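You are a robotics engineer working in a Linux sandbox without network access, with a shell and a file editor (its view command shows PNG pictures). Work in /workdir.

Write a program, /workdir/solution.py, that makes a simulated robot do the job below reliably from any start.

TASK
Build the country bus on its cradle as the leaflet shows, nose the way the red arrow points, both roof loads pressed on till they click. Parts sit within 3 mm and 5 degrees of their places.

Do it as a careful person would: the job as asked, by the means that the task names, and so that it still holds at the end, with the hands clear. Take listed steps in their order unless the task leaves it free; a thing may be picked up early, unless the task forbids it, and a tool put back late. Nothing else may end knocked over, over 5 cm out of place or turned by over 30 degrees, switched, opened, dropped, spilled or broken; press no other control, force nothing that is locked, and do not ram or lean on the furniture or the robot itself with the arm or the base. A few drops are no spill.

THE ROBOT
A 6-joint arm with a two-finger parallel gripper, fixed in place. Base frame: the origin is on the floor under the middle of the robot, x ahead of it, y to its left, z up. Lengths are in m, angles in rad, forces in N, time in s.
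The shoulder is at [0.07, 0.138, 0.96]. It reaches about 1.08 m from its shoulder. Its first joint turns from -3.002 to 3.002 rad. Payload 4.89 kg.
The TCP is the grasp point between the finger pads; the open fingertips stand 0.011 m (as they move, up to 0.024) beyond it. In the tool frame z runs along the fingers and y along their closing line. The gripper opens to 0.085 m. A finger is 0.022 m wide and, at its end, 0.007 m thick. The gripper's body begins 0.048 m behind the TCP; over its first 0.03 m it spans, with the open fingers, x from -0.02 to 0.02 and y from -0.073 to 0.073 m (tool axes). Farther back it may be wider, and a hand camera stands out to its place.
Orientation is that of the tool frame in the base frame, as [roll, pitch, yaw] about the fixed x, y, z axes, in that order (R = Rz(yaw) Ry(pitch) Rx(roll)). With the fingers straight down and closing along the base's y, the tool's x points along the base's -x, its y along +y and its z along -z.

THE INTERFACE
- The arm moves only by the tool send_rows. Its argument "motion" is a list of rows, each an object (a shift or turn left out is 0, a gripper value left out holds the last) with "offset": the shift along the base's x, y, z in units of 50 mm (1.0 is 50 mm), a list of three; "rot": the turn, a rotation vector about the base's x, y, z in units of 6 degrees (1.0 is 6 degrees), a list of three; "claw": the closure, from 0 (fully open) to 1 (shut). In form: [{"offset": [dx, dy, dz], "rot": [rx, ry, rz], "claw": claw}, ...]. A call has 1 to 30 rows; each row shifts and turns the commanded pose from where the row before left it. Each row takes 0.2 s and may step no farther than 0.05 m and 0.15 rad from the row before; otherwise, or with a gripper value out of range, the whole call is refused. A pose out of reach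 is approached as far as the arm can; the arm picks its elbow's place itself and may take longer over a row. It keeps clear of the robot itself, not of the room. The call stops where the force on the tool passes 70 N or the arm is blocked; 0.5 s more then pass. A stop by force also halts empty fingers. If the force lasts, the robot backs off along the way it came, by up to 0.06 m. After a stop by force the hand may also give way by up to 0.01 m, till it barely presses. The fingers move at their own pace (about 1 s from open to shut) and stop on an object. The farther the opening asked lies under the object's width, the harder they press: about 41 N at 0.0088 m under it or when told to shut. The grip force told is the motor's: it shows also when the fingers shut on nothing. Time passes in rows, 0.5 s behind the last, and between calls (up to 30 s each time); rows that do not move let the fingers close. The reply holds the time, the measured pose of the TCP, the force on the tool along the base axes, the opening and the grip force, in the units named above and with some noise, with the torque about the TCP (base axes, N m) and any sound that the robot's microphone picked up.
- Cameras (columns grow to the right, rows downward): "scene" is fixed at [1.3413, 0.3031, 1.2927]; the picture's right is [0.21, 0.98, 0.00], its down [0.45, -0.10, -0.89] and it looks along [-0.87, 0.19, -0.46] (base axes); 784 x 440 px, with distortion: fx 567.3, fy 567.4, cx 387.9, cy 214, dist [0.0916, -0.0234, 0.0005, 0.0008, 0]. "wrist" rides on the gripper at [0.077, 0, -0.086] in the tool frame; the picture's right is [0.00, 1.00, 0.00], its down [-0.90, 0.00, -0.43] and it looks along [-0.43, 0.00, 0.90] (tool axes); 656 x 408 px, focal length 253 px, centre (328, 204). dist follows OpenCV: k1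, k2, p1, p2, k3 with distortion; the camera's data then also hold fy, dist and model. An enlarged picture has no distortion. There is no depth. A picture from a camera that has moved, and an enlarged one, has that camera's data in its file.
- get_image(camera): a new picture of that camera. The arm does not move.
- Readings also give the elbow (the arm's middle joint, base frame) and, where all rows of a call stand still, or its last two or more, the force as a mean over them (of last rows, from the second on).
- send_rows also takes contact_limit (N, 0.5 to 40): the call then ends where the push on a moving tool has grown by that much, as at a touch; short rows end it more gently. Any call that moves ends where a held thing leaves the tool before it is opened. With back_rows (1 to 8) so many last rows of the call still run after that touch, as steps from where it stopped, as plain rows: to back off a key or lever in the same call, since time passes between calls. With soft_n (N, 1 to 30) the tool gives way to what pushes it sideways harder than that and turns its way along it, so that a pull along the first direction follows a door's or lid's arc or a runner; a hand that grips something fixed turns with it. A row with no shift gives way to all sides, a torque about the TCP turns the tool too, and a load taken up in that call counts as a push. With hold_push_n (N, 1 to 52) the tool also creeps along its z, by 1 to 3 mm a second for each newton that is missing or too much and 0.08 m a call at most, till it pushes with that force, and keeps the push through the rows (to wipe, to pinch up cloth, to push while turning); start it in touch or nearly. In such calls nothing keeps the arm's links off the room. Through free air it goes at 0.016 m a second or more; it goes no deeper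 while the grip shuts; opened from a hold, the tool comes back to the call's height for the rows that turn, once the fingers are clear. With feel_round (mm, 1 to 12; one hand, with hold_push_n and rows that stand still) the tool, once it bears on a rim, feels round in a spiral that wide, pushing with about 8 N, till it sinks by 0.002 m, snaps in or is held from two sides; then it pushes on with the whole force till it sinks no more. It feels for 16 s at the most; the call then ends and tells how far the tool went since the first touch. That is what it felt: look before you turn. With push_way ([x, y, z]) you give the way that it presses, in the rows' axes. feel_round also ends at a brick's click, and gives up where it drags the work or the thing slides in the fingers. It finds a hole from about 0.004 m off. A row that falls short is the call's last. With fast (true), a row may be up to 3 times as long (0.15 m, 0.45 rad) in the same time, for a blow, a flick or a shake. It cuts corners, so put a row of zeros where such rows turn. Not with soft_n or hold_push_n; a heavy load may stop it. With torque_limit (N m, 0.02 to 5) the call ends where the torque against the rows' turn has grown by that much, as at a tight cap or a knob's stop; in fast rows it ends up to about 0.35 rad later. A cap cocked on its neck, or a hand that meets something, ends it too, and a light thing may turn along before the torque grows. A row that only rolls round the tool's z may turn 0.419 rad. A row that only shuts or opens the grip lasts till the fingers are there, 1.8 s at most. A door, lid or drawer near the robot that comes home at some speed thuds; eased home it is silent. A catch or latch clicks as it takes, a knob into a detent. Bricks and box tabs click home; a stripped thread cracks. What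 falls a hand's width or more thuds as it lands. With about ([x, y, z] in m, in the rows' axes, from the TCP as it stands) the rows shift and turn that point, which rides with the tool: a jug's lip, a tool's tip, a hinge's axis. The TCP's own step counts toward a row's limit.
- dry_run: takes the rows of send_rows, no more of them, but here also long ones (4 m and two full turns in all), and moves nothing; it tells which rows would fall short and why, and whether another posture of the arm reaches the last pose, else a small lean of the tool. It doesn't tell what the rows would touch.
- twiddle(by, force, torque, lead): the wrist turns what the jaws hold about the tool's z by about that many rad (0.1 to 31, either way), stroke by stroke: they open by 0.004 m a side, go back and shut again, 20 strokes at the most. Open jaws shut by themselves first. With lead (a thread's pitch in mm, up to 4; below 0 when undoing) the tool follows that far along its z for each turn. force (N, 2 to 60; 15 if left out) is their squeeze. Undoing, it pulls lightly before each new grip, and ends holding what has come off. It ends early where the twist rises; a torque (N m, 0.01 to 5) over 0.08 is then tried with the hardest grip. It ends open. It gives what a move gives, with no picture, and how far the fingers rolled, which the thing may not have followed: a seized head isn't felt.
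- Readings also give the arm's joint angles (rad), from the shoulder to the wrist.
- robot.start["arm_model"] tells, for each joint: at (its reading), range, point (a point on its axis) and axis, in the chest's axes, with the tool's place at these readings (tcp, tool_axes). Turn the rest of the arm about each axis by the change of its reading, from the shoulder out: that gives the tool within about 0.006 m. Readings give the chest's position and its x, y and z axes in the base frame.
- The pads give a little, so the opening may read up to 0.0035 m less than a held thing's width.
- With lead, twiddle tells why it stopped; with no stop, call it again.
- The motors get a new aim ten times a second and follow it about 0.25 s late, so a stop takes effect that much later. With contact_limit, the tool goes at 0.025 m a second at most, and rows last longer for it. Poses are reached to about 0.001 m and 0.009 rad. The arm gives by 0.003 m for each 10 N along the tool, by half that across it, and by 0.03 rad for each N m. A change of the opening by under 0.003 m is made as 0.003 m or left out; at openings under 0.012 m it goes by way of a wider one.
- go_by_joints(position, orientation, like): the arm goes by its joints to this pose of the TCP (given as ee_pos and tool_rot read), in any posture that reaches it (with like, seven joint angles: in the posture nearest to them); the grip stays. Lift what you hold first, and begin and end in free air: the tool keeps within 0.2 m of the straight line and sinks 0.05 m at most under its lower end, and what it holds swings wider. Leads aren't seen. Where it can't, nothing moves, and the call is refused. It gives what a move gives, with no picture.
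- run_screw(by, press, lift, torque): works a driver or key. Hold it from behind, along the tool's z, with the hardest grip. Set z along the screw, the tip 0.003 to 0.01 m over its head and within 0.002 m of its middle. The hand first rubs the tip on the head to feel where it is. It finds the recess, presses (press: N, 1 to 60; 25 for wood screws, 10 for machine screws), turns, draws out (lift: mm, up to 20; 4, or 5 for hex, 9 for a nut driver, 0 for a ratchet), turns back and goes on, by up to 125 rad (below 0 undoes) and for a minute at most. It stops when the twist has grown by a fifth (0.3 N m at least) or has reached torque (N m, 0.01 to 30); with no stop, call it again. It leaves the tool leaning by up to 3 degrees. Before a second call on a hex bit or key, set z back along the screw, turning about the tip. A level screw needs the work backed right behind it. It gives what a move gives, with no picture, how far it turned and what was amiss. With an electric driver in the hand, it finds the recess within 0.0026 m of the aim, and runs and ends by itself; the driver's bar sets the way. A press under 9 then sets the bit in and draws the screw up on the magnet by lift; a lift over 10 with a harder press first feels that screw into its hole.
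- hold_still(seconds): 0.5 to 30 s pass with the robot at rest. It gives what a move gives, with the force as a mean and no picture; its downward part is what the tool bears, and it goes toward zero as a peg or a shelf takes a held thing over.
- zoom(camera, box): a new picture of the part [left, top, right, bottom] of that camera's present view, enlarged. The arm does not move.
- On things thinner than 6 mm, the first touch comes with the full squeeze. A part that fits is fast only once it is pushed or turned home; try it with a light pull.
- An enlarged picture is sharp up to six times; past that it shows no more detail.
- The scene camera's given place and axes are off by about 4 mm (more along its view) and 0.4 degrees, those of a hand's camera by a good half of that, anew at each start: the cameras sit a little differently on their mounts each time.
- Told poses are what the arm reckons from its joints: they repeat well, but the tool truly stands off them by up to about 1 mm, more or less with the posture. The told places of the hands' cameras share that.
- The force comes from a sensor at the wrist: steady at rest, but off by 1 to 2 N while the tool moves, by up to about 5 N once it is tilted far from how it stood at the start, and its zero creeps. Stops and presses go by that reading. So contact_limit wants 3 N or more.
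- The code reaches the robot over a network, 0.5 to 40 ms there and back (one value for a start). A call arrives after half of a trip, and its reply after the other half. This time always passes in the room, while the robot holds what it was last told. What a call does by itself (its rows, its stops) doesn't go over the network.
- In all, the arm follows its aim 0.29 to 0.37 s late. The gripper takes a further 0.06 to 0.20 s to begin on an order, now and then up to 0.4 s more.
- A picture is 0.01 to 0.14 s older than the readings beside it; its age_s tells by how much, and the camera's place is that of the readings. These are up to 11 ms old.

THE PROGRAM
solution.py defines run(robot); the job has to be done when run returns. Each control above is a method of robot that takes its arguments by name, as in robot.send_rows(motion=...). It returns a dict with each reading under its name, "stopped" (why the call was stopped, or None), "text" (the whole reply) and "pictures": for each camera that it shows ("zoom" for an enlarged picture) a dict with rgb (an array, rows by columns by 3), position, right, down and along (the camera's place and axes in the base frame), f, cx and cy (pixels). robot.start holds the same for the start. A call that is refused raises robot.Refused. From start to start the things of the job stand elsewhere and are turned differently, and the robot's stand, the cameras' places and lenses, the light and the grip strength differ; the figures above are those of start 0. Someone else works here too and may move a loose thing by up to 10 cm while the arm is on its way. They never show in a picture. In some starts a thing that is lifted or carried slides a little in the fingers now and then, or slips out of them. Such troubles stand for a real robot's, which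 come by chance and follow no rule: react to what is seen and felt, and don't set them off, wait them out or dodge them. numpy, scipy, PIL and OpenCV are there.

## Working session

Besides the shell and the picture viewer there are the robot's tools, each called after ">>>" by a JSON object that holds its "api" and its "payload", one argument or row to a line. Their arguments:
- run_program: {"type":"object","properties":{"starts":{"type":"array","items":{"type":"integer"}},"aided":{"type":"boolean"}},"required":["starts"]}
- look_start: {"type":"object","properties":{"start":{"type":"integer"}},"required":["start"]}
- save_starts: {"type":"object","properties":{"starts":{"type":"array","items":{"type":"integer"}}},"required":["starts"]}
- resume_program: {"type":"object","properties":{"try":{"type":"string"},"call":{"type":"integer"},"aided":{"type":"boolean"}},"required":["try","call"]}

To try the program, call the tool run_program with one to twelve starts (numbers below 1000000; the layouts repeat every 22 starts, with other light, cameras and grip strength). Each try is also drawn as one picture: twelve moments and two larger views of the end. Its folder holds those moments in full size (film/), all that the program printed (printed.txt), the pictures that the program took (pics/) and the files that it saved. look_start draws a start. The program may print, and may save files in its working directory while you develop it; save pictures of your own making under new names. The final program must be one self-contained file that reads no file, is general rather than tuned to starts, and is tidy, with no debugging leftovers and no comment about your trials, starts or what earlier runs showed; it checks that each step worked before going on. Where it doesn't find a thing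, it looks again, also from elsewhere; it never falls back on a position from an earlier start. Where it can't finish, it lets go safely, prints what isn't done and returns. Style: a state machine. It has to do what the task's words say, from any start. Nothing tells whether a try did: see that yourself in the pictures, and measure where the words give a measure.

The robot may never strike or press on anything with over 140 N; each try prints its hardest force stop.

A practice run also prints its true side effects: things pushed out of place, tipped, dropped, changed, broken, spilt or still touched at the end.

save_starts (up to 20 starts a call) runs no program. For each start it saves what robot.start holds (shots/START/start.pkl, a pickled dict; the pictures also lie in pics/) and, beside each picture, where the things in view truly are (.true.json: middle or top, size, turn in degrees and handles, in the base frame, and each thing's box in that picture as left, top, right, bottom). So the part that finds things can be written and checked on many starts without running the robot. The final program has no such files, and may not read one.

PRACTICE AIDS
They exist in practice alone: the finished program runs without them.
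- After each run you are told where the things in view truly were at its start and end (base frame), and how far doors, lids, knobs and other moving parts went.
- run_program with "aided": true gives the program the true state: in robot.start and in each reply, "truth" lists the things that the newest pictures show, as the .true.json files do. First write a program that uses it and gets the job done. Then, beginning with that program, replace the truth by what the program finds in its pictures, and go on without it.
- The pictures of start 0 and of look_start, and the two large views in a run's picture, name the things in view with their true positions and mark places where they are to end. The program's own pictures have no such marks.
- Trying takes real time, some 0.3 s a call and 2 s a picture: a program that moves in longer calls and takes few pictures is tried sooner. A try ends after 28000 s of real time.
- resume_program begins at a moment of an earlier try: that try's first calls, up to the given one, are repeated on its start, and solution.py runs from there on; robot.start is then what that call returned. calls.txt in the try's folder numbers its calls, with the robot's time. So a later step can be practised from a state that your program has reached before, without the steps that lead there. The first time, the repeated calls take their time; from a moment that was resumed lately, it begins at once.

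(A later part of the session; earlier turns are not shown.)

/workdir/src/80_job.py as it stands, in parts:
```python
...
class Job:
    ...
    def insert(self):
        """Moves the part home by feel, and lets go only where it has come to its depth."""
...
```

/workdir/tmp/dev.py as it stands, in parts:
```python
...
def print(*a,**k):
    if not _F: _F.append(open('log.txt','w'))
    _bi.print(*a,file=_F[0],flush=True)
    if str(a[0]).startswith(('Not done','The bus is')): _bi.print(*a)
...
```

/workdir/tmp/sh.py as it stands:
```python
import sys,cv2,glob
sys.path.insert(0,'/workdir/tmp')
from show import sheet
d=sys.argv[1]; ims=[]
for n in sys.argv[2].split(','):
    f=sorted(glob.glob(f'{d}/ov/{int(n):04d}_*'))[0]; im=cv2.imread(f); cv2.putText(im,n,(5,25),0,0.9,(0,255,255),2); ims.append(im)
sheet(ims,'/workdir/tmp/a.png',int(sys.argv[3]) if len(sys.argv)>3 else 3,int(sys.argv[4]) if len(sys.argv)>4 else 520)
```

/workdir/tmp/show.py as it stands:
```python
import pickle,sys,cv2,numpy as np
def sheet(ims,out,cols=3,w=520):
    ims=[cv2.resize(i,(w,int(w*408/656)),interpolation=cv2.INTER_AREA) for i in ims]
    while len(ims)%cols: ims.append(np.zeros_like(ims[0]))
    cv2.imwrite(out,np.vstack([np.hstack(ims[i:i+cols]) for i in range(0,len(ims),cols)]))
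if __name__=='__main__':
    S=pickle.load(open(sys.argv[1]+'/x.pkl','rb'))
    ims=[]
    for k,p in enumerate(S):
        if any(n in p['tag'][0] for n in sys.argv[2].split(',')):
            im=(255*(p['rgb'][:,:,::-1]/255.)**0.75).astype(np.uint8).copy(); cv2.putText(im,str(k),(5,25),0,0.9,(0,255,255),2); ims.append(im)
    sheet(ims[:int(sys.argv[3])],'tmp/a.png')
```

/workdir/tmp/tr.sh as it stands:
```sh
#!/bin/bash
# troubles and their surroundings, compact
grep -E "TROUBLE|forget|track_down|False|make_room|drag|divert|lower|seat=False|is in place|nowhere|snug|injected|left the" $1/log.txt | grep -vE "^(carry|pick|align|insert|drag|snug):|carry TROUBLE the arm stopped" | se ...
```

>>> {"api": "run_program", "payload": {
  "starts": [118,119,120,121,122,123,124,125]
}}

```text
start 118: the program ran to its end; ended at 868 s after 588 calls; force stops 0; side effects: none; picture: runs/019_start118/film.png
truly, at the start (base frame, m): bus chassis middle [0.338, 0.63, 0.759], turned 5.0 degrees; wheel set middle [0.319, 0.489, 0.76], turned -32.0 degrees; wheel set middle [-0.034, 0.687, 0.76], turned -70.0 degrees; bus bumper middle [0.071, 0.607, 0.747], turned -100.0 degrees; bus bonnet middle [0.121, 0.511, 0.754], turned 87.0 degrees; bus body middle [0.721, 0.595, 0.755], turned 78.0 degrees; bus bench middle [0.55, 0.828, 0.761], turned -180.0 degrees; bus bench middle [0.512, 0.595, 0.761], turned -177.0 degrees; bus bench middle [0.586, 0.613, 0.761], turned 66.0 degrees; windscreen panel middle [0.473, 0.715, 0.78], turned 0.0 degrees; tail board middle [0.619, 0.489, 0.774], turned -21.0 degrees; spare wheel middle [0.37, 0.85, 0.755], turned -11.0 degrees; bus roof middle [0.019, 0.831, 0.753], turned 173.0 degrees; toy milk churn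 middle [0.244, 0.855, 0.753], turned -24.0 degrees; toy coffee sack middle [0.614, 0.844, 0.757], turned 148.0 degrees
truly, at the end (base frame, m): bus chassis middle [0.28, 0.725, 0.785], turned 0.0 degrees; wheel set middle [0.365, 0.725, 0.776], turned -180.0 degrees; wheel set middle [0.212, 0.725, 0.776], turned -180.0 degrees; bus bumper middle [0.391, 0.725, 0.784], turned 0.0 degrees; bus bonnet middle [0.367, 0.725, 0.811], turned 0.0 degrees; bus body middle [0.249, 0.725, 0.812], turned 0.0 degrees; bus bench middle [0.249, 0.725, 0.827], turned 0.0 degrees; bus bench middle [0.206, 0.725, 0.827], turned 0.0 degrees; bus bench middle [0.29, 0.724, 0.827], turned 0.0 degrees; windscreen panel middle [0.328, 0.725, 0.84], turned 0.0 degrees; tail board middle [0.162, 0.725, 0.84], turned 0.0 degrees; bus roof middle [0.25, 0.725, 0.881], turned 0.0 degrees; toy milk churn middle [0.28, 0.725, 0.898], turned -90.0 degrees; toy coffee sack middle [0.21, 0.725, 0.897], turned 157.0 degrees; leaflet middle [0.227, 0.997, 0.873], turned -3.0 degrees
The bus is built.

start 119: the program ran to its end; ended at 901 s after 592 calls; force stops 0; side effects: none; picture: runs/019_start119/film.png
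truly, at the start (base frame, m): bus chassis middle [0.441, 0.446, 0.759], turned -179.0 degrees; wheel set middle [0.101, 0.485, 0.76], turned -88.0 degrees; wheel set middle [0.168, 0.564, 0.76], turned -91.0 degrees; bus bumper middle [0.283, 0.388, 0.747], turned -101.0 degrees; bus bonnet middle [0.049, 0.383, 0.754], turned 126.0 degrees; bus body middle [0.723, 0.75, 0.755], turned -84.0 degrees; bus bench middle [0.532, 0.251, 0.761], turned -118.0 degrees; bus bench middle [0.465, 0.324, 0.761], turned 173.0 degrees; bus bench middle [0.504, 0.705, 0.761], turned -119.0 degrees; windscreen panel middle [0.573, 0.565, 0.78], turned 0.0 degrees; tail board middle [0.633, 0.72, 0.774], turned -76.0 degrees; spare wheel middle [0.778, 0.503, 0.755], turned -147.0 degrees; bus roof middle [0.052, 0.666, 0.753], turned -72.0 degrees; toy milk churn middle [0.435, 0.725, 0.753], turned 63.0 degrees; toy coffee sack middle [0.679, 0.505, 0.757], turned -66.0 degrees
truly, at the end (base frame, m): bus chassis middle [0.38, 0.574, 0.785], turned 0.0 degrees; wheel set middle [0.464, 0.576, 0.776], turned 180.0 degrees; wheel set middle [0.311, 0.575, 0.776], turned 180.0 degrees; bus bumper middle [0.491, 0.575, 0.784], turned 0.0 degrees; bus bonnet middle [0.467, 0.574, 0.811], turned 0.0 degrees; bus body middle [0.349, 0.575, 0.812], turned 0.0 degrees; bus bench middle [0.391, 0.574, 0.827], turned 0.0 degrees; bus bench middle [0.349, 0.575, 0.827], turned 0.0 degrees; bus bench middle [0.306, 0.575, 0.827], turned 0.0 degrees; windscreen panel middle [0.428, 0.575, 0.84], turned 180.0 degrees; tail board middle [0.262, 0.576, 0.84], turned 0.0 degrees; bus roof middle [0.349, 0.575, 0.881], turned 0.0 degrees; toy milk churn middle [0.379, 0.575, 0.898], turned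 158.0 degrees; toy coffee sack middle [0.309, 0.576, 0.897], turned -67.0 degrees; leaflet middle [0.411, 0.882, 0.873], turned -1.0 degrees
The bus is built.

start 120: the program ran to its end; ended at 622 s after 574 calls; force stops 0; side effects: bus axle1 on the floor; picture: runs/019_start120/film.png
truly, at the start (base frame, m): bus chassis middle [0.466, 0.373, 0.759], turned -92.0 degrees; wheel set middle [0.093, 0.531, 0.76], turned 149.0 degrees; wheel set middle [0.372, 0.356, 0.76], turned 125.0 degrees; bus bumper middle [0.196, 0.369, 0.747], turned -170.0 degrees; bus bonnet middle [0.275, 0.507, 0.754], turned 88.0 degrees; bus body middle [0.864, 0.516, 0.755], turned -89.0 degrees; bus bench middle [0.547, 0.699, 0.761], turned 155.0 degrees; bus bench middle [0.767, 0.321, 0.761], turned -64.0 degrees; bus bench middle [0.951, 0.499, 0.761], turned -169.0 degrees; windscreen panel middle [0.673, 0.565, 0.78], turned 0.0 degrees; tail board middle [0.526, 0.364, 0.774], turned -156.0 degrees; spare wheel middle [0.824, 0.64, 0.755], turned 11.0 degrees; bus roof middle [0.192, 0.64, 0.753], turned 87.0 degrees; toy milk churn middle [0.631, 0.446, 0.753], turned -20.0 degrees; toy coffee sack middle [0.718, 0.379, 0.757], turned 2.0 degrees
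truly, at the end (base frame, m): bus chassis middle [0.48, 0.575, 0.785], turned 0.0 degrees; wheel set middle [0.412, 0.574, 0.776], turned 0.0 degrees; bus bumper middle [0.196, 0.369, 0.747], turned -170.0 degrees; bus bonnet middle [0.275, 0.507, 0.754], turned 88.0 degrees; bus body middle [0.864, 0.516, 0.755], turned -89.0 degrees; bus bench middle [0.547, 0.699, 0.761], turned 155.0 degrees; bus bench middle [0.767, 0.321, 0.761], turned -64.0 degrees; bus bench middle [0.951, 0.499, 0.761], turned -169.0 degrees; windscreen panel middle [0.673, 0.565, 0.78], turned 0.0 degrees; tail board middle [0.526, 0.364, 0.774], turned -156.0 degrees; spare wheel middle [0.824, 0.64, 0.755], turned 11.0 degrees; bus roof middle [0.192, 0.64, 0.753], turned 87.0 degrees; toy milk churn middle [0.631, 0.446, 0.753], turned -20.0 degrees; toy coffee sack middle [0.718, 0.379, 0.757], turned 2.0 degrees; lacquer tin middle [1.005, 0.65, 0.771], turned 0.0 degrees; lacquer tin middle [1.015, 0.51, 0.771], turned 0.0 degrees
Not done: wheel set, bumper, bonnet, body, bench, bench, bench, tail board, windscreen, spare wheel, roof, sack, churn

start 121: the program ran to its end; ended at 876 s after 572 calls; force stops 0; side effects: none; picture: runs/019_start121/film.png
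truly, at the start (base frame, m): bus chassis middle [0.464, 0.153, 0.759], turned 39.0 degrees; wheel set middle [0.402, 0.187, 0.76], turned 142.0 degrees; wheel set middle [0.636, 0.064, 0.76], turned 36.0 degrees; bus bumper middle [0.351, 0.414, 0.747], turned 124.0 degrees; bus bonnet middle [0.696, 0.37, 0.754], turned 157.0 degrees; bus body middle [0.947, -0.135, 0.755], turned 38.0 degrees; bus bench middle [0.71, -0.149, 0.761], turned -42.0 degrees; bus bench middle [0.579, -0.018, 0.761], turned 99.0 degrees; bus bench middle [0.958, -0.271, 0.761], turned 141.0 degrees; windscreen panel middle [0.84, 0.03, 0.78], turned -45.0 degrees; tail board middle [0.854, 0.222, 0.774], turned -8.0 degrees; spare wheel middle [0.93, 0.118, 0.755], turned -18.0 degrees; bus roof middle [0.541, 0.473, 0.753], turned -128.0 degrees; toy milk churn middle [0.649, -0.037, 0.753], turned 177.0 degrees; toy coffee sack middle [0.774, 0.254, 0.757], turned 111.0 degrees
truly, at the end (base frame, m): bus chassis middle [0.71, 0.174, 0.785], turned -45.0 degrees; wheel set middle [0.77, 0.113, 0.776], turned -45.0 degrees; wheel set middle [0.662, 0.222, 0.776], turned -45.0 degrees; bus bumper middle [0.789, 0.095, 0.784], turned -45.0 degrees; bus bonnet middle [0.772, 0.111, 0.811], turned -45.0 degrees; bus body middle [0.688, 0.196, 0.812], turned -45.0 degrees; bus bench middle [0.688, 0.196, 0.827], turned -45.0 degrees; bus bench middle [0.659, 0.226, 0.827], turned -45.0 degrees; bus bench middle [0.717, 0.166, 0.827], turned -45.0 degrees; windscreen panel middle [0.744, 0.139, 0.84], turned 135.0 degrees; tail board middle [0.627, 0.258, 0.84], turned -45.0 degrees; bus roof middle [0.689, 0.195, 0.881], turned -45.0 degrees; toy milk churn middle [0.71, 0.174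, 0.898], turned 22.0 degrees; toy coffee sack middle [0.661, 0.224, 0.897], turned 87.0 degrees; leaflet middle [0.924, 0.365, 0.873], turned -44.0 degrees
The bus is built.

start 122: the program ran to its end; ended at 1143 s after 724 calls; force stops 0; side effects: none; picture: runs/019_start122/film.png
truly, at the start (base frame, m): bus chassis middle [0.695, -0.332, 0.759], turned 94.0 degrees; wheel set middle [0.425, -0.379, 0.76], turned -107.0 degrees; wheel set middle [0.383, -0.294, 0.76], turned -48.0 degrees; bus bumper middle [0.654, 0.037, 0.747], turned -106.0 degrees; bus bonnet middle [0.382, -0.029, 0.754], turned -67.0 degrees; bus body middle [0.575, -0.753, 0.755], turned -162.0 degrees; bus bench middle [0.4, -0.497, 0.761], turned 11.0 degrees; bus bench middle [0.338, -0.575, 0.761], turned 61.0 degrees; bus bench middle [0.428, -0.586, 0.761], turned -79.0 degrees; windscreen panel middle [0.565, -0.523, 0.78], turned -90.0 degrees; tail board middle [0.648, -0.534, 0.774], turned -45.0 degrees; spare wheel middle [0.827, -0.628, 0.755], turned 10.0 degrees; bus roof middle [0.668, -0.099, 0.753], turned 128.0 degrees; toy milk churn middle [0.41, -0.664, 0.753], turned 19.0 degrees; toy coffee sack middle [0.712, -0.534, 0.757], turned 1.0 degrees
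truly, at the end (base frame, m): bus chassis middle [0.575, -0.329, 0.785], turned -90.0 degrees; wheel set middle [0.575, -0.262, 0.776], turned 90.0 degrees; wheel set middle [0.574, -0.414, 0.776], turned 90.0 degrees; bus bonnet middle [0.574, -0.417, 0.811], turned -90.0 degrees; bus body middle [0.575, -0.299, 0.812], turned 90.0 degrees; bus bench middle [0.575, -0.257, 0.827], turned -90.0 degrees; bus bench middle [0.575, -0.341, 0.827], turned -90.0 degrees; bus bench middle [0.575, -0.299, 0.827], turned -90.0 degrees; windscreen panel middle [0.575, -0.378, 0.84], turned 90.0 degrees; tail board middle [0.576, -0.211, 0.84], turned -90.0 degrees; spare wheel middle [0.576, -0.207, 0.833], turned -90.0 degrees; bus roof middle [0.576, -0.299, 0.881], turned -91.0 degrees; toy milk churn middle [0.575, -0.329, 0.898], turned -179.0 degrees; toy coffee sack middle [0.576, -0.259, 0.897], turned -51.0 degrees; leaflet middle [0.876, -0.345, 0.873], turned -88.0 degrees
The bus is built.

start 123: the program ran to its end; ended at 882 s after 618 calls; force stops 0; side effects: none; picture: runs/019_start123/film.png
truly, at the start (base frame, m): bus chassis middle [0.327, 0.573, 0.759], turned -3.0 degrees; wheel set middle [0.058, 0.475, 0.76], turned -178.0 degrees; wheel set middle [0.077, 0.585, 0.76], turned -58.0 degrees; bus bumper middle [0.25, 0.471, 0.747], turned -157.0 degrees; bus bonnet middle [0.094, 0.78, 0.754], turned 15.0 degrees; bus body middle [0.763, 0.679, 0.755], turned -80.0 degrees; bus bench middle [0.504, 0.481, 0.761], turned -135.0 degrees; bus bench middle [0.386, 0.505, 0.761], turned 76.0 degrees; bus bench middle [0.432, 0.769, 0.761], turned -76.0 degrees; windscreen panel middle [0.523, 0.665, 0.78], turned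 0.0 degrees; tail board middle [0.608, 0.78, 0.774], turned -51.0 degrees; spare wheel middle [0.621, 0.841, 0.755], turned -31.0 degrees; bus roof middle [-0.006, 0.741, 0.753], turned 88.0 degrees; toy milk churn middle [0.502, 0.789, 0.753], turned 51.0 degrees; toy coffee sack middle [0.499, 0.575, 0.757], turned -72.0 degrees
truly, at the end (base frame, m): bus chassis middle [0.329, 0.675, 0.785], turned 0.0 degrees; wheel set middle [0.415, 0.675, 0.776], turned 180.0 degrees; wheel set middle [0.261, 0.675, 0.776], turned 0.0 degrees; bus bumper middle [0.441, 0.676, 0.784], turned 0.0 degrees; bus bonnet middle [0.417, 0.675, 0.811], turned 0.0 degrees; bus body middle [0.299, 0.675, 0.812], turned 0.0 degrees; bus bench middle [0.341, 0.675, 0.827], turned 0.0 degrees; bus bench middle [0.299, 0.675, 0.827], turned 0.0 degrees; bus bench middle [0.256, 0.675, 0.827], turned 0.0 degrees; windscreen panel middle [0.377, 0.676, 0.84], turned 0.0 degrees; tail board middle [0.211, 0.676, 0.84], turned 0.0 degrees; bus roof middle [0.298, 0.676, 0.881], turned 0.0 degrees; toy milk churn middle [0.328, 0.676, 0.898], turned -112.0 degrees; toy coffee sack middle [0.258, 0.676, 0.897], turned -113.0 degrees; leaflet middle [0.29, 0.956, 0.873], turned 4.0 degrees
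The bus is built.

start 124: the program ran to its end; ended at 887 s after 605 calls; force stops 0; side effects: none; picture: runs/019_start124/film.png
truly, at the start (base frame, m): bus chassis middle [0.298, 0.505, 0.759], turned -164.0 degrees; wheel set middle [0.176, 0.791, 0.76], turned -66.0 degrees; wheel set middle [-0.102, 0.51, 0.76], turned 79.0 degrees; bus bumper middle [0.039, 0.544, 0.747], turned -87.0 degrees; bus bonnet middle [0.134, 0.503, 0.754], turned 176.0 degrees; bus body middle [0.677, 0.786, 0.755], turned 54.0 degrees; bus bench middle [0.462, 0.537, 0.761], turned -34.0 degrees; bus bench middle [0.385, 0.786, 0.761], turned -178.0 degrees; bus bench middle [0.534, 0.784, 0.761], turned 86.0 degrees; windscreen panel middle [0.473, 0.665, 0.78], turned 0.0 degrees; tail board middle [0.448, 0.79, 0.774], turned 123.0 degrees; spare wheel middle [0.656, 0.504, 0.755], turned -144.0 degrees; bus roof middle [0.021, 0.699, 0.753], turned 130.0 degrees; toy milk churn middle [0.561, 0.839, 0.753], turned 121.0 degrees; toy coffee sack middle [0.325, 0.789, 0.757], turned 51.0 degrees
truly, at the end (base frame, m): bus chassis middle [0.279, 0.675, 0.785], turned 0.0 degrees; wheel set middle [0.212, 0.675, 0.776], turned 0.0 degrees; wheel set middle [0.365, 0.675, 0.776], turned -180.0 degrees; bus bumper middle [0.391, 0.676, 0.784], turned 0.0 degrees; bus bonnet middle [0.367, 0.676, 0.811], turned 0.0 degrees; bus body middle [0.249, 0.675, 0.812], turned -180.0 degrees; bus bench middle [0.248, 0.675, 0.827], turned 0.0 degrees; bus bench middle [0.206, 0.675, 0.827], turned 0.0 degrees; bus bench middle [0.291, 0.675, 0.827], turned 0.0 degrees; windscreen panel middle [0.328, 0.675, 0.84], turned 1.0 degrees; tail board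 middle [0.161, 0.675, 0.84], turned 0.0 degrees; bus roof middle [0.249, 0.675, 0.881], turned 0.0 degrees; toy milk churn middle [0.279, 0.675, 0.898], turned -67.0 degrees; toy coffee sack middle [0.209, 0.676, 0.897], turned -170.0 degrees; leaflet middle [0.28, 0.939, 0.873], turned 0.0 degrees
The bus is built.

start 125: the program ran to its end; ended at 1008 s after 642 calls; force stops 0; side effects: none; picture: runs/019_start125/film.png
truly, at the start (base frame, m): bus chassis middle [0.229, 0.348, 0.759], turned -38.0 degrees; wheel set middle [0.098, 0.561, 0.76], turned -114.0 degrees; wheel set middle [0.115, 0.685, 0.76], turned 176.0 degrees; bus bumper middle [0.337, 0.687, 0.747], turned -68.0 degrees; bus bonnet middle [0.391, 0.378, 0.754], turned -129.0 degrees; bus body middle [0.785, 0.549, 0.755], turned 90.0 degrees; bus bench middle [0.601, 0.459, 0.761], turned -175.0 degrees; bus bench middle [0.486, 0.3, 0.761], turned 85.0 degrees; bus bench middle [0.62, 0.778, 0.761], turned -106.0 degrees; windscreen panel middle [0.573, 0.565, 0.78], turned 0.0 degrees; tail board middle [0.534, 0.664, 0.774], turned -166.0 degrees; spare wheel middle [0.424, 0.641, 0.755], turned -84.0 degrees; bus roof middle [0.186, 0.6, 0.753], turned 87.0 degrees; toy milk churn middle [0.447, 0.691, 0.753], turned -121.0 degrees; toy coffee sack middle [0.656, 0.406, 0.757], turned -70.0 degrees
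truly, at the end (base frame, m): bus chassis middle [0.38, 0.575, 0.785], turned 0.0 degrees; wheel set middle [0.311, 0.574, 0.776], turned 0.0 degrees; wheel set middle [0.465, 0.576, 0.776], turned 179.0 degrees; bus bumper middle [0.491, 0.575, 0.784], turned 0.0 degrees; bus bonnet middle [0.467, 0.574, 0.811], turned 0.0 degrees; bus body middle [0.349, 0.575, 0.812], turned 180.0 degrees; bus bench middle [0.307, 0.575, 0.827], turned 0.0 degrees; bus bench middle [0.391, 0.574, 0.827], turned 1.0 degrees; bus bench middle [0.349, 0.575, 0.827], turned 0.0 degrees; windscreen panel middle [0.428, 0.574, 0.84], turned 0.0 degrees; tail board middle [0.261, 0.575, 0.84], turned 0.0 degrees; spare wheel middle [0.258, 0.575, 0.833], turned 0.0 degrees; bus roof middle [0.348, 0.574, 0.881], turned 0.0 degrees; toy milk churn middle [0.378, 0.574, 0.898], turned -88.0 degrees; toy coffee sack middle [0.308, 0.574, 0.897], turned -67.0 degrees; leaflet middle [0.354, 0.862, 0.873], turned -4.0 degrees
The bus is built.
```

```bash
cd /workdir; for s in 118 119 120 121 122 123 124 125; do echo "== $s"; bash tmp/tr.sh runs/019_start$s 120 | grep -vE "  OK|injected|lacks False|find churn -> snug|forget|seat=False"; done; grep -B6 -A12 "DROP\|left the tool" runs/019_start120/log.txt | tail -32 | cut -c1-150
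```

```text
== 118
[ 178.4 #164] pick TROUBLE the chassis is not where it was
[ 708.8 #490] stop: row 4: DROP
[ 849.3 #575] snug churn -> review (False, array([-5.59, 0.35, -1.28]))
== 119
[ 882.7 #579] snug churn -> review (False, array([-5.31, -0.28, -1.32]))
== 120
[ 189.0 #165] inspect wheel set False q 0.83 [371.42 356.55 759.83] up [1. 0. 0.] 
[ 201.2 #178] inspect wheel set False q 0.24 [383.39 410.96 803.46] up [0.01 0.79 0.61] 
[ 211.5 #188] track_down wheel set False lacks True 
[ 400.6 #375] track_down wheel set True lacks True 
[ 475.6 #431] inspect wheel set False q 0.22 [-51.13 775.77 770.63] up [0.9 0.43 0.02] 
[ 618.0 #573] track_down wheel set True lacks True 
The wheel set is nowhere to be seen.
== 121
[ 133.3 #124] stop: row 30: DROP
[ 218.2 #177] pick TROUBLE the chassis is not where it was
[ 776.9 #516] align churn -> divert 
[ 776.9 #516] divert churn -> carry 
[ 857.2 #559] snug churn -> review (False, array([-4.7 , 5.36, -0.87]))
== 122
[ 856.1 #553] align TROUBLE the roof does not show in the fingers
[ 860.7 #557] align TROUBLE the roof does not show in the fingers
[ 865.3 #561] align TROUBLE the roof does not show in the fingers
[ 868.2 #562] recover roof -> divert 
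[ 868.2 #562] divert roof -> carry 
[1050.0 #672] snug churn -> review (False, array([ 0.38, 5.85, -1.43]))
[1093.7 #697] find bench -> snug 
[1108.6 #702] snug bench -> review (False, array([0.24, 5.37, 0.05]))
[1137.2 #723] inspect bench False q 0.47 [ 574.72 -299.13 826.96] up [-0. -0. 1.] 
== 123
[ 274.9 #221] stop: row 9: DROP
[ 469.6 #356] stop: row 15: DROP
[ 864.0 #605] snug churn -> review (False, array([-5.32, -0.18, -1.15]))
== 124
[ 97.9 #114] inspect spare wheel False q 0.23 [405.37 773.13 797.02] up [ 0. 1. -0.] 
[ 134.0 #136] stop: row 5: DROP
[ 868.7 #592] snug churn -> review (False, array([-5.45, 0.42, -1.3 ]))
== 125
[ 424.5 #322] plan bench -> make_room 
[ 424.5 #322] make_room bench -> drag 
[ 444.6 #328] drag bench -> find 
[ 690.4 #478] inspect roof False q 0.49 [317.43 593.33 837.6 ] up [ 0.03 -0. -1. ] 
[ 706.9 #484] inspect roof False q 0.42 [346.94 707.81 756.46] up [ 0.11 0.33 -0.94] 
[ 730.9 #494] inspect roof False q 0.22 [289.88 580.68 859.16] up [ 0.03 0. -1. ] 
[ 826.8 #534] align TROUBLE the roof does not show in the fingers
[ 835.0 #541] align TROUBLE the roof does not show in the fingers
[ 843.2 #548] align TROUBLE the roof does not show in the fingers
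[ 846.3 #549] recover roof -> divert 
[ 846.3 #549] divert roof -> carry 
[ 989.8 #629] snug churn -> review (False, array([-5.72, -0.29, -0.99]))
[  31.2 #20] locate  -> survey cpu 13.1 
[ 106.2 #113]   mount [-0.99  1.37 -1.08  0.03 -0.19 -0.25] cradle [480.33 574.75 739.55] -0.02
[ 106.2 #113] survey  -> find cpu 19.6 cradle:0.84 chassis:0.54 body:0.82 bench:0.72 bench:0.83 windscreen:0.81 tail board:0.82 sack:0.77 churn:0.80 r
[ 109.8 #116]   inspect chassis True q 0.64 [465.41 372.75 757.85] up [-0.   -0.01  1.  ] cpu 0.7
[ 109.8 #116] plan chassis -> pick cpu 0.6 w35 c1.0+0.0+0.0 lean 0>0 open 49 seat=True
[ 125.6 #123] pick chassis -> carry cpu 0.2 opening 34.8 of 35.0
[ 130.8 #125]    stop: injected: the held thing left the tool None F [ 0.1 -0.7  0.4] w 0.0253 
[ 130.8 #125] carry TROUBLE the arm stopped: injected: the held thing left the tool
carry: the arm stopped: injected: the held thing left the tool
[ 130.8 #125]   forget chassis [486.69 543.16 849.43]
[ 132.7 #126]    stop: None None F [ 0.1 -0.2 -0.7] w 0.0253 ['heard: thud']
[ 132.7 #126] recover chassis -> find cpu 0.0 
[ 134.7 #129]   track_down chassis True lacks False cpu 0.9
[ 134.7 #129] find chassis -> review cpu 0.9 
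[ 151.6 #141] review chassis -> find cpu 0.5 
[ 154.9 #144]   inspect chassis True q 0.91 [475.54 415.28 756.96] up [-0.   -1.    0.01] cpu 0.8
[ 154.9 #144] plan chassis -> pick cpu 1.7 w31 c0.8+0.4+6.4 lean 20>57 open 45 seat=False tip
[ 169.3 #150] pick chassis -> carry cpu 0.1 opening 30.8 of 30.8
[ 172.9 #153]   held q 0.61 [-0.17  0.05 -0.01 -0.08  0.15 -0.02] slip [-0.1   0.14  0.08] cpu 0.8
[ 176.5 #156]   held q 0.58 [-0.16  0.34  0.05 -0.05  0.23 -0.08] slip [ 0.09 -0.05  0.07] cpu 0.8
[ 178.9 #157]    stop: row 5: touch 5.0 F [ 0.5  0.1 -0.5] w 0.0308 
```

View /workdir/runs/019_start120/film.png

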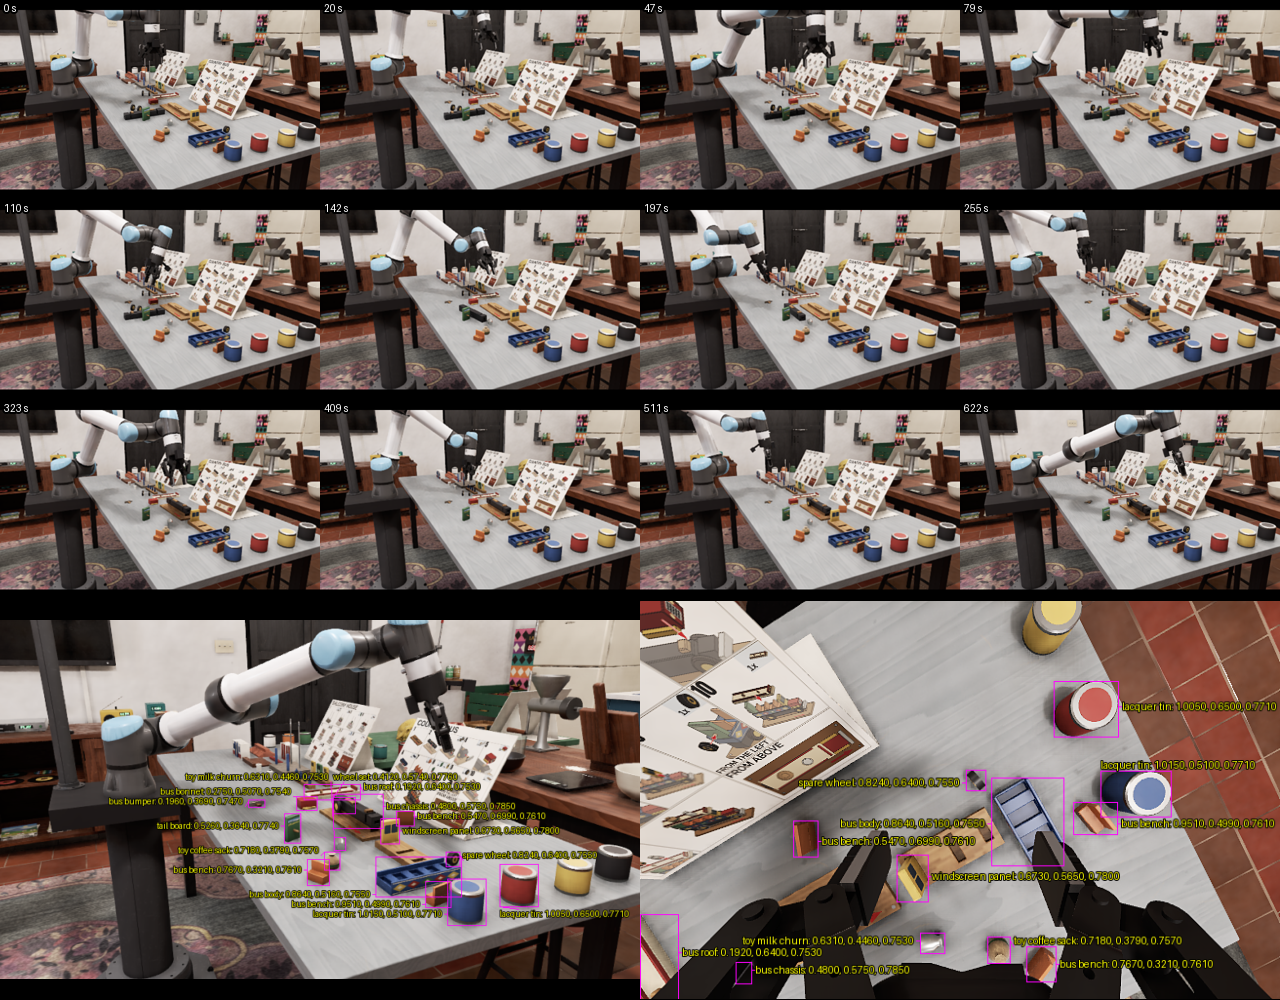

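```bash
cd /workdir && ls runs/019_start120/film; grep -n "thud" runs/019_start120/log.txt | cut -c1-150; python3 - <<'EOF'
import glob,cv2,sys,os
sys.path.insert(0,'tmp')
from show import sheet
fs=sorted(glob.glob('runs/019_start120/film/*'))
ims=[cv2.imread(f) for f in fs[4:7]]
print([i.shape for i in ims])
ims=[i[int(i.shape[0]*.35):int(i.shape[0]*.8),int(i.shape[1]*.2):int(i.shape[1]*.7)] for i in ims]
sheet(ims,'tmp/a.png',3,520)
EOF
grep -B12 -A30 "align TROUBLE the roof" runs/019_start122/log.txt | cut -c1-150 | head -60
```

```text
00_0s.png
01_20s.png
02_47s.png
03_79s.png
04_110s.png
05_142s.png
06_197s.png
07_255s.png
08_323s.png
09_409s.png
10_511s.png
11_622s.png
12:[ 132.7 #126]    stop: None None F [ 0.1 -0.2 -0.7] w 0.0253 ['heard: thud']
[(400, 640, 3), (400, 640, 3), (400, 640, 3)]
[ 811.2 #529]   held q 0.79 [-0.2   0.56  0.27  0.29 -0.26  0.07] slip [ 0.16 -0.05 -0.24] cpu 0.4
[ 814.8 #530]    stop: row 13: touch 5.0 F [0.  1.  0.3] w 0.0459 
[ 814.8 #530] insert tail board -> release cpu 0.0 [ 0.32  0.37 -0.19  0.16  0.22 -0.03]
[ 818.3 #534] verify tail board -> accept cpu 0.2 [ 0.69 -0.04 -0.4  -0.07 -0.19  0.28] q 0.71
The tail board is in place.
[ 826.7 #540]   inspect spare wheel True q 0.82 [ 574.65 -208.27  832.99] up [-0. -0.  1.] cpu 1.0
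[ 826.7 #540] find spare wheel -> accept cpu 1.1 
The spare wheel is in place.
[ 830.0 #543]   inspect roof True q 0.98 [ 586.14 -110.33  750.62] up [ 0.04  0.01 -1.  ] cpu 0.7
[ 830.0 #543] plan roof -> pick cpu 5.4 w58 c0.2+1.0+2.3 lean 42>65 open 72 seat=False tip
[ 846.7 #549] pick roof -> carry cpu 0.1 opening 58.0 of 58.0
[ 856.1 #553]   held q 0.17 [-0.2  -0.23  0.54  0.13 -0.16 -0.12] slip [0. 0. 0.] cpu 1.0
[ 856.1 #553] align TROUBLE the roof does not show in the fingers
align: the roof does not show in the fingers
[ 859.0 #554] recover roof -> carry cpu 0.0 
[ 860.7 #557]   held q 0.21 [ 0.05 -0.18  2.    0.19 -0.43 -0.07] slip [0. 0. 0.] cpu 1.1
[ 860.7 #557] align TROUBLE the roof does not show in the fingers
align: the roof does not show in the fingers
[ 863.6 #558] recover roof -> carry cpu 0.0 
[ 865.3 #561]   held q 0.19 [-0.15 -0.1   0.48  0.17 -0.04 -0.09] slip [0. 0. 0.] cpu 1.0
[ 865.3 #561] align TROUBLE the roof does not show in the fingers
align: the roof does not show in the fingers
[ 868.2 #562] recover roof -> divert cpu 0.0 
[ 868.2 #562] divert roof -> carry cpu 0.5 
[ 873.7 #565]   held q 0.90 [-0.1  -0.18  0.3   0.02  0.22  0.06] slip [ 0.08  0.08 -0.04] cpu 0.3
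[ 875.8 #568]   held q 0.87 [ 0.01 -0.38  0.1   0.04  0.12  0.11] slip [ 0.04  0.03 -0.16] cpu 0.2
[ 877.8 #569]    stop: row 6: touch 5.0 F [ 2.4 -1.9 -0.9] w 0.058 
[ 877.8 #569] insert roof -> release cpu 0.0 [ 0.96  0.21  0.9  -0.15  0.12  0.21]
[ 881.0 #571] release roof -> find cpu 0.0 
[ 884.6 #574]   inspect roof True q 0.97 [ 341.49 -478.94  750.44] up [ 0.04 -0.   -1.  ] cpu 0.6
[ 884.6 #574] plan roof -> pick cpu 2.4 w58 c0.2+1.6+1.7 lean 52>55 open 72 seat=False tip
[ 897.5 #580] pick roof -> carry cpu 0.1 opening 58.0 of 58.0
[ 903.4 #583]   held q 0.31 [-0.15 -0.12  0.45 -0.16 -0.51  0.04] slip [0. 0. 0.] cpu 1.0
[ 906.4 #586]   held q 0.34 [-0.12  0.06  2.07  0.04 -0.19 -0.09] slip [0. 0. 0.] cpu 1.0
[ 908.8 #589]   held q 0.30 [-0.27 -0.04  2.13  0.07 -0.3  -0.14] slip [0. 0. 0.] cpu 1.0
[ 911.6 #590] insert roof -> release cpu 0.0 [-0.43 -0.01 -0.75 -0.08 -0.37  0.26]
[ 916.1 #592] release roof -> find cpu 0.0 
[ 918.7 #595]   inspect roof True q 0.67 [ 331.5  -474.02  752.03] up [0.   0.01 1.  ] cpu 0.7
[ 918.7 #595] plan roof -> pick cpu 0.2 w58 c0.8+0.2+0.0 lean 1>0 open 72 seat=True
[ 927.7 #601] pick roof -> carry cpu 0.1 opening 58.0 of 58.0
[ 934.0 #604]   held q 0.68 [-0.23 -0.04  0.12  0.03 -0.1   0.22] slip [0. 0. 0.] cpu 0.7
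[ 936.7 #607]   held q 0.67 [-0.25 -0.15  0.13  0.02 -0.1   0.14] slip [0. 0. 0.] cpu 0.7
[ 939.6 #608] insert roof -> release cpu 0.0 [-0.1  -0.32 -0.53 -0.    0.2  -0.14]
[ 942.9 #612] verify roof -> accept cpu 0.4 [-0.28 -0.26 -0.58  0.05  0.19 -0.21] q 0.65
The roof is in place.
[ 947.4 #615]   inspect sack True q 0.70 [ 711.32 -535.34  756.45] up [-0.   -0.01  1.  ] cpu 0.5
[ 947.4 #615] plan sack -> pick cpu 2.4 w36 c0.2+0.1+0.0 lean 0>0 open 50 seat=True
[ 959.8 #621] pick sack -> carry cpu 0.1 opening 35.6 of 36.0
[ 964.6 #624]   held q 0.76 [-0.52 -0.47 -0.11 -0.11  0.06 -0.  ] slip [ 0.22  0.05 -0.01] cpu 0.6
[ 967.4 #627]   held q 0.70 [-0.52 -0.55 -0.15 -0.1   0.08 -0.  ] slip [ 0.11 -0.02  0.11] cpu 0.6
[ 970.5 #628]    stop: row 9: touch 5.0 F [-0.6  1.2  0.9] w 0.0356 
```

View /workdir/tmp/a.png

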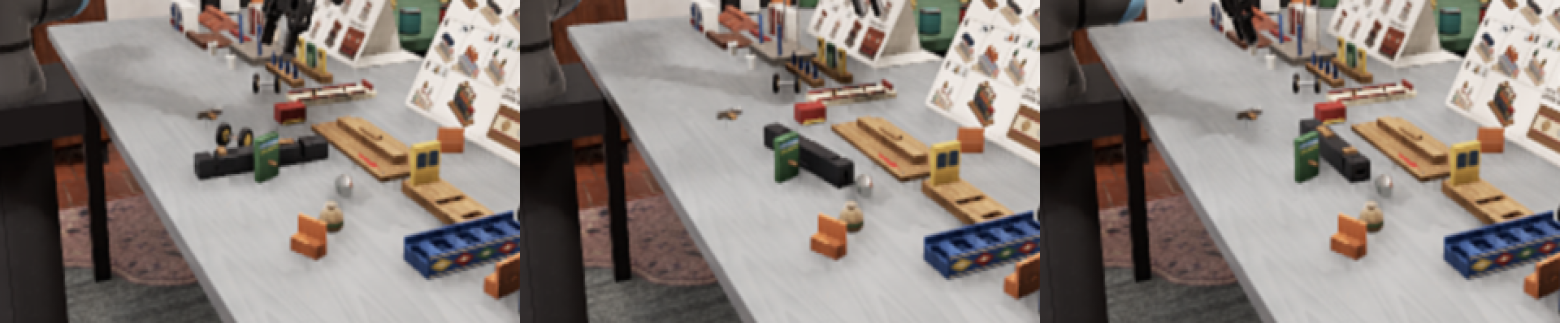

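```bash
cd /workdir && grep -A42 "1050.0 #672" runs/019_start122/log.txt | cut -c1-140; grep -B7 -A14 "align churn -> divert" runs/019_start121/log.txt | cut -c1-140; python3 tmp/sh.py runs/019_start122 553,583,565 3 500 && cp tmp/a.png tmp/b.png;  python3 tmp/sh.py runs/019_start125 478,484,534 3 500; python3 -c "
import cv2,numpy as np
cv2.imwrite('/workdir/tmp/a.png',np.vstack([cv2.imread('/workdir/tmp/b.png'),cv2.imread('/workdir/tmp/a.png')]))"
```

```text
[1050.0 #672] snug churn -> review cpu 0.1 (False, array([ 0.38,  5.85, -1.43]))
[1065.3 #684]   review wheel set [-0.14 -0.02 -0.91 -0.84 -0.    0.34] q 0.36
[1065.3 #684]   review wheel set [-0.75 -0.86 -0.59 -0.29  0.    0.19] q 0.39
[1065.3 #684]   review bumper [ 0.02 -0.33 -0.25 -1.27  1.22 -0.3 ] q 0.36
[1065.3 #684]   review bonnet [-0.7  -0.66 -0.37  0.15  0.37  0.55] q 0.65
[1065.3 #684]   review body [ 0.15 -0.06  0.47  0.47  0.04 -0.1 ] q 0.40
[1065.3 #684]   review bench [ 0.23 -0.81 -0.1  -0.74 -0.18  1.81] q 0.39
[1065.3 #684]   review bench [-0.13 -0.68 -1.07 -1.64 -0.46  1.39] q 0.24
[1065.3 #684]   review bench [-0.09 -0.86 -1.25 -2.02  0.05  0.79] q 0.27
[1065.3 #684]   review windscreen [ 0.26  0.22 -0.3   0.1   0.04 -0.36] q 0.48
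[1065.3 #684]   review tail board [ 0.28  0.61  0.23  0.14 -0.55 -0.02] q 0.41
[1065.3 #684]   review spare wheel [-0.32  0.89 -1.12  0.   -0.19  0.33] q 0.55
[1065.3 #684]   review roof [-0.32  0.44 -0.61 -0.06  0.14 -0.54] q 0.65
[1065.3 #684]   review sack [-0.21  1.04  0.41  0.32  0.16  0.  ] q 0.60
[1065.3 #684]   review churn [-0.26  0.38 -0.35  0.34  0.1  -0.  ] q 0.59
[1075.8 #690]   inspect bench True q 0.37 [ 575.32 -298.49  825.62] up [ 0.21 -0.02  0.98] cpu 5.6
[1075.8 #690] review churn -> find cpu 7.8 
[1093.7 #697]   inspect bench True q 0.47 [ 575.02 -298.9   828.34] up [-0.   -0.03  1.  ] cpu 3.6
[1093.7 #697] find bench -> accept cpu 3.7 
The bench is in place.
[1093.7 #697] find bench -> snug cpu 0.0 
[1106.7 #701]    stop: row 16: touch 4.0 F [ 1.4 -3.1 -1.1] w 0.0 
[1108.6 #702] snug bench -> review cpu 0.2 (False, array([0.24, 5.37, 0.05]))
[1123.2 #714]   review wheel set [-0.31 -0.03 -0.9  -0.77  0.    0.11] q 0.37
[1123.2 #714]   review wheel set [-0.83 -0.77 -0.48 -0.26  0.    0.21] q 0.40
[1123.2 #714]   review bumper [-0.05 -0.37 -0.03 -1.13  1.44 -0.16] q 0.39
[1123.2 #714]   review bonnet [-0.77 -0.57 -0.39  0.13  0.24  0.58] q 0.67
[1123.2 #714]   review body [-0.02 -0.03  0.43  0.45  0.08 -0.03] q 0.40
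[1123.2 #714]   review bench [-0.26 -0.77 -0.65 -0.63  0.39  1.55] q 0.36
[1123.2 #714]   review bench [-0.26 -0.82 -1.18 -2.06  0.04  0.94] q 0.26
[1123.2 #714]   review windscreen [ 0.08  0.44 -0.4   0.25  0.17 -0.33] q 0.48
[1123.2 #714]   review tail board [ 0.18  0.51  0.29  0.01 -0.58 -0.06] q 0.45
[1123.2 #714]   review spare wheel [-0.45  0.74 -1.02  0.   -0.38  0.3 ] q 0.52
[1123.2 #714]   review roof [-0.46  0.49 -0.65 -0.08  0.17 -0.47] q 0.65
[1123.2 #714]   review sack [-0.37  1.09  0.38  0.37  0.18  0.  ] q 0.61
[1123.2 #714]   review churn [-0.42  0.46 -0.37  0.3   0.13 -0.  ] q 0.60
[1123.2 #714]   review bench [-0.33 -0.82 -1.21 -1.87 -0.49  1.61] q 0.27
[1128.4 #717]   inspect bench True q 0.65 [ 575.32 -341.    826.96] up [-0. -0.  1.] cpu 1.7
[1137.2 #723]   inspect bench False q 0.47 [ 574.72 -299.13  826.96] up [-0. -0.  1.] cpu 5.7
[1137.2 #723] review bench -> finish cpu 9.6 
The bus is built.
[1142.7 #724] finish bench -> None cpu 0.0 
[ 748.4 #502] press sack -> verify cpu 0.1 
[ 748.4 #504] verify sack -> accept cpu 0.4 [ 1.15  0.28  0.84 -0.45 -0.06 -0.  ] q 0.83
The sack is in place.
[ 753.5 #507]   inspect churn True q 0.67 [648.99 -37.19 752.86] up [ 1. -0. -0.] cpu 0.3
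[ 753.5 #507] plan churn -> pick cpu 3.8 w26 c0.7+0.8+2.8 lean 30>60 open 40 seat=True
[ 770.0 #513] pick churn -> carry cpu 0.1 opening 26.0 of 26.0
[ 776.9 #516]   held q 0.79 [  1.97   0.05   2.67   0.03 -10.39   0.08] slip [-0.14  0.04  0.01] cpu 1.3
[ 776.9 #516] align churn -> divert cpu 1.4 
[ 776.9 #516] divert churn -> carry cpu 0.5 
[ 785.2 #519]   held q 0.73 [  2.35   0.02   3.1    0.03 -10.72   0.1 ] slip [-0.01  0.03 -0.14] cpu 0.4
[ 787.5 #522]   held q 0.81 [  2.32  -0.08   3.13   0.03 -10.65   0.1 ] slip [-0.06  0.   -0.21] cpu 0.3
[ 789.3 #523]    stop: row 4: touch 5.0 F [-0.4 -1.8  0.5] w 0.026 
[ 789.3 #523] insert churn -> release cpu 0.0 [ 0.33  0.16 -0.1   0.04 -0.16 -0.08]
[ 792.4 #525] release churn -> find cpu 0.0 
[ 794.5 #528]   inspect churn True q 0.83 [589.28  45.57 752.51] up [ 1.  0. -0.] cpu 0.4
[ 794.5 #528] plan churn -> pick cpu 3.9 w26 c1.0+2.0+1.1 lean 50>40 open 40 seat=True
[ 813.3 #535] pick churn -> carry cpu 0.2 opening 24.0 of 26.0
[ 825.4 #539]   held q 0.77 [ 1.05 -0.03 -0.24 -0.01  2.9  -0.01] slip [-0.04  0.06 -0.11] cpu 1.0
[ 828.3 #542]   held q 0.74 [ 1.15 -0.14 -0.22 -0.03  2.95  0.  ] slip [ 0.02  0.12 -0.25] cpu 0.8
[ 831.4 #543]    stop: row 8: touch 5.0 F [-1.2  0.2  1.1] w 0.024 
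[ 831.4 #543] insert churn -> release cpu 0.0 [-0.22  0.01  0.99  0.03 -0.37 -0.02]
[ 834.9 #547] verify churn -> press cpu 0.4 [ 0.36  0.3   1.08  0.11 -0.05  0.  ] q 0.76
```

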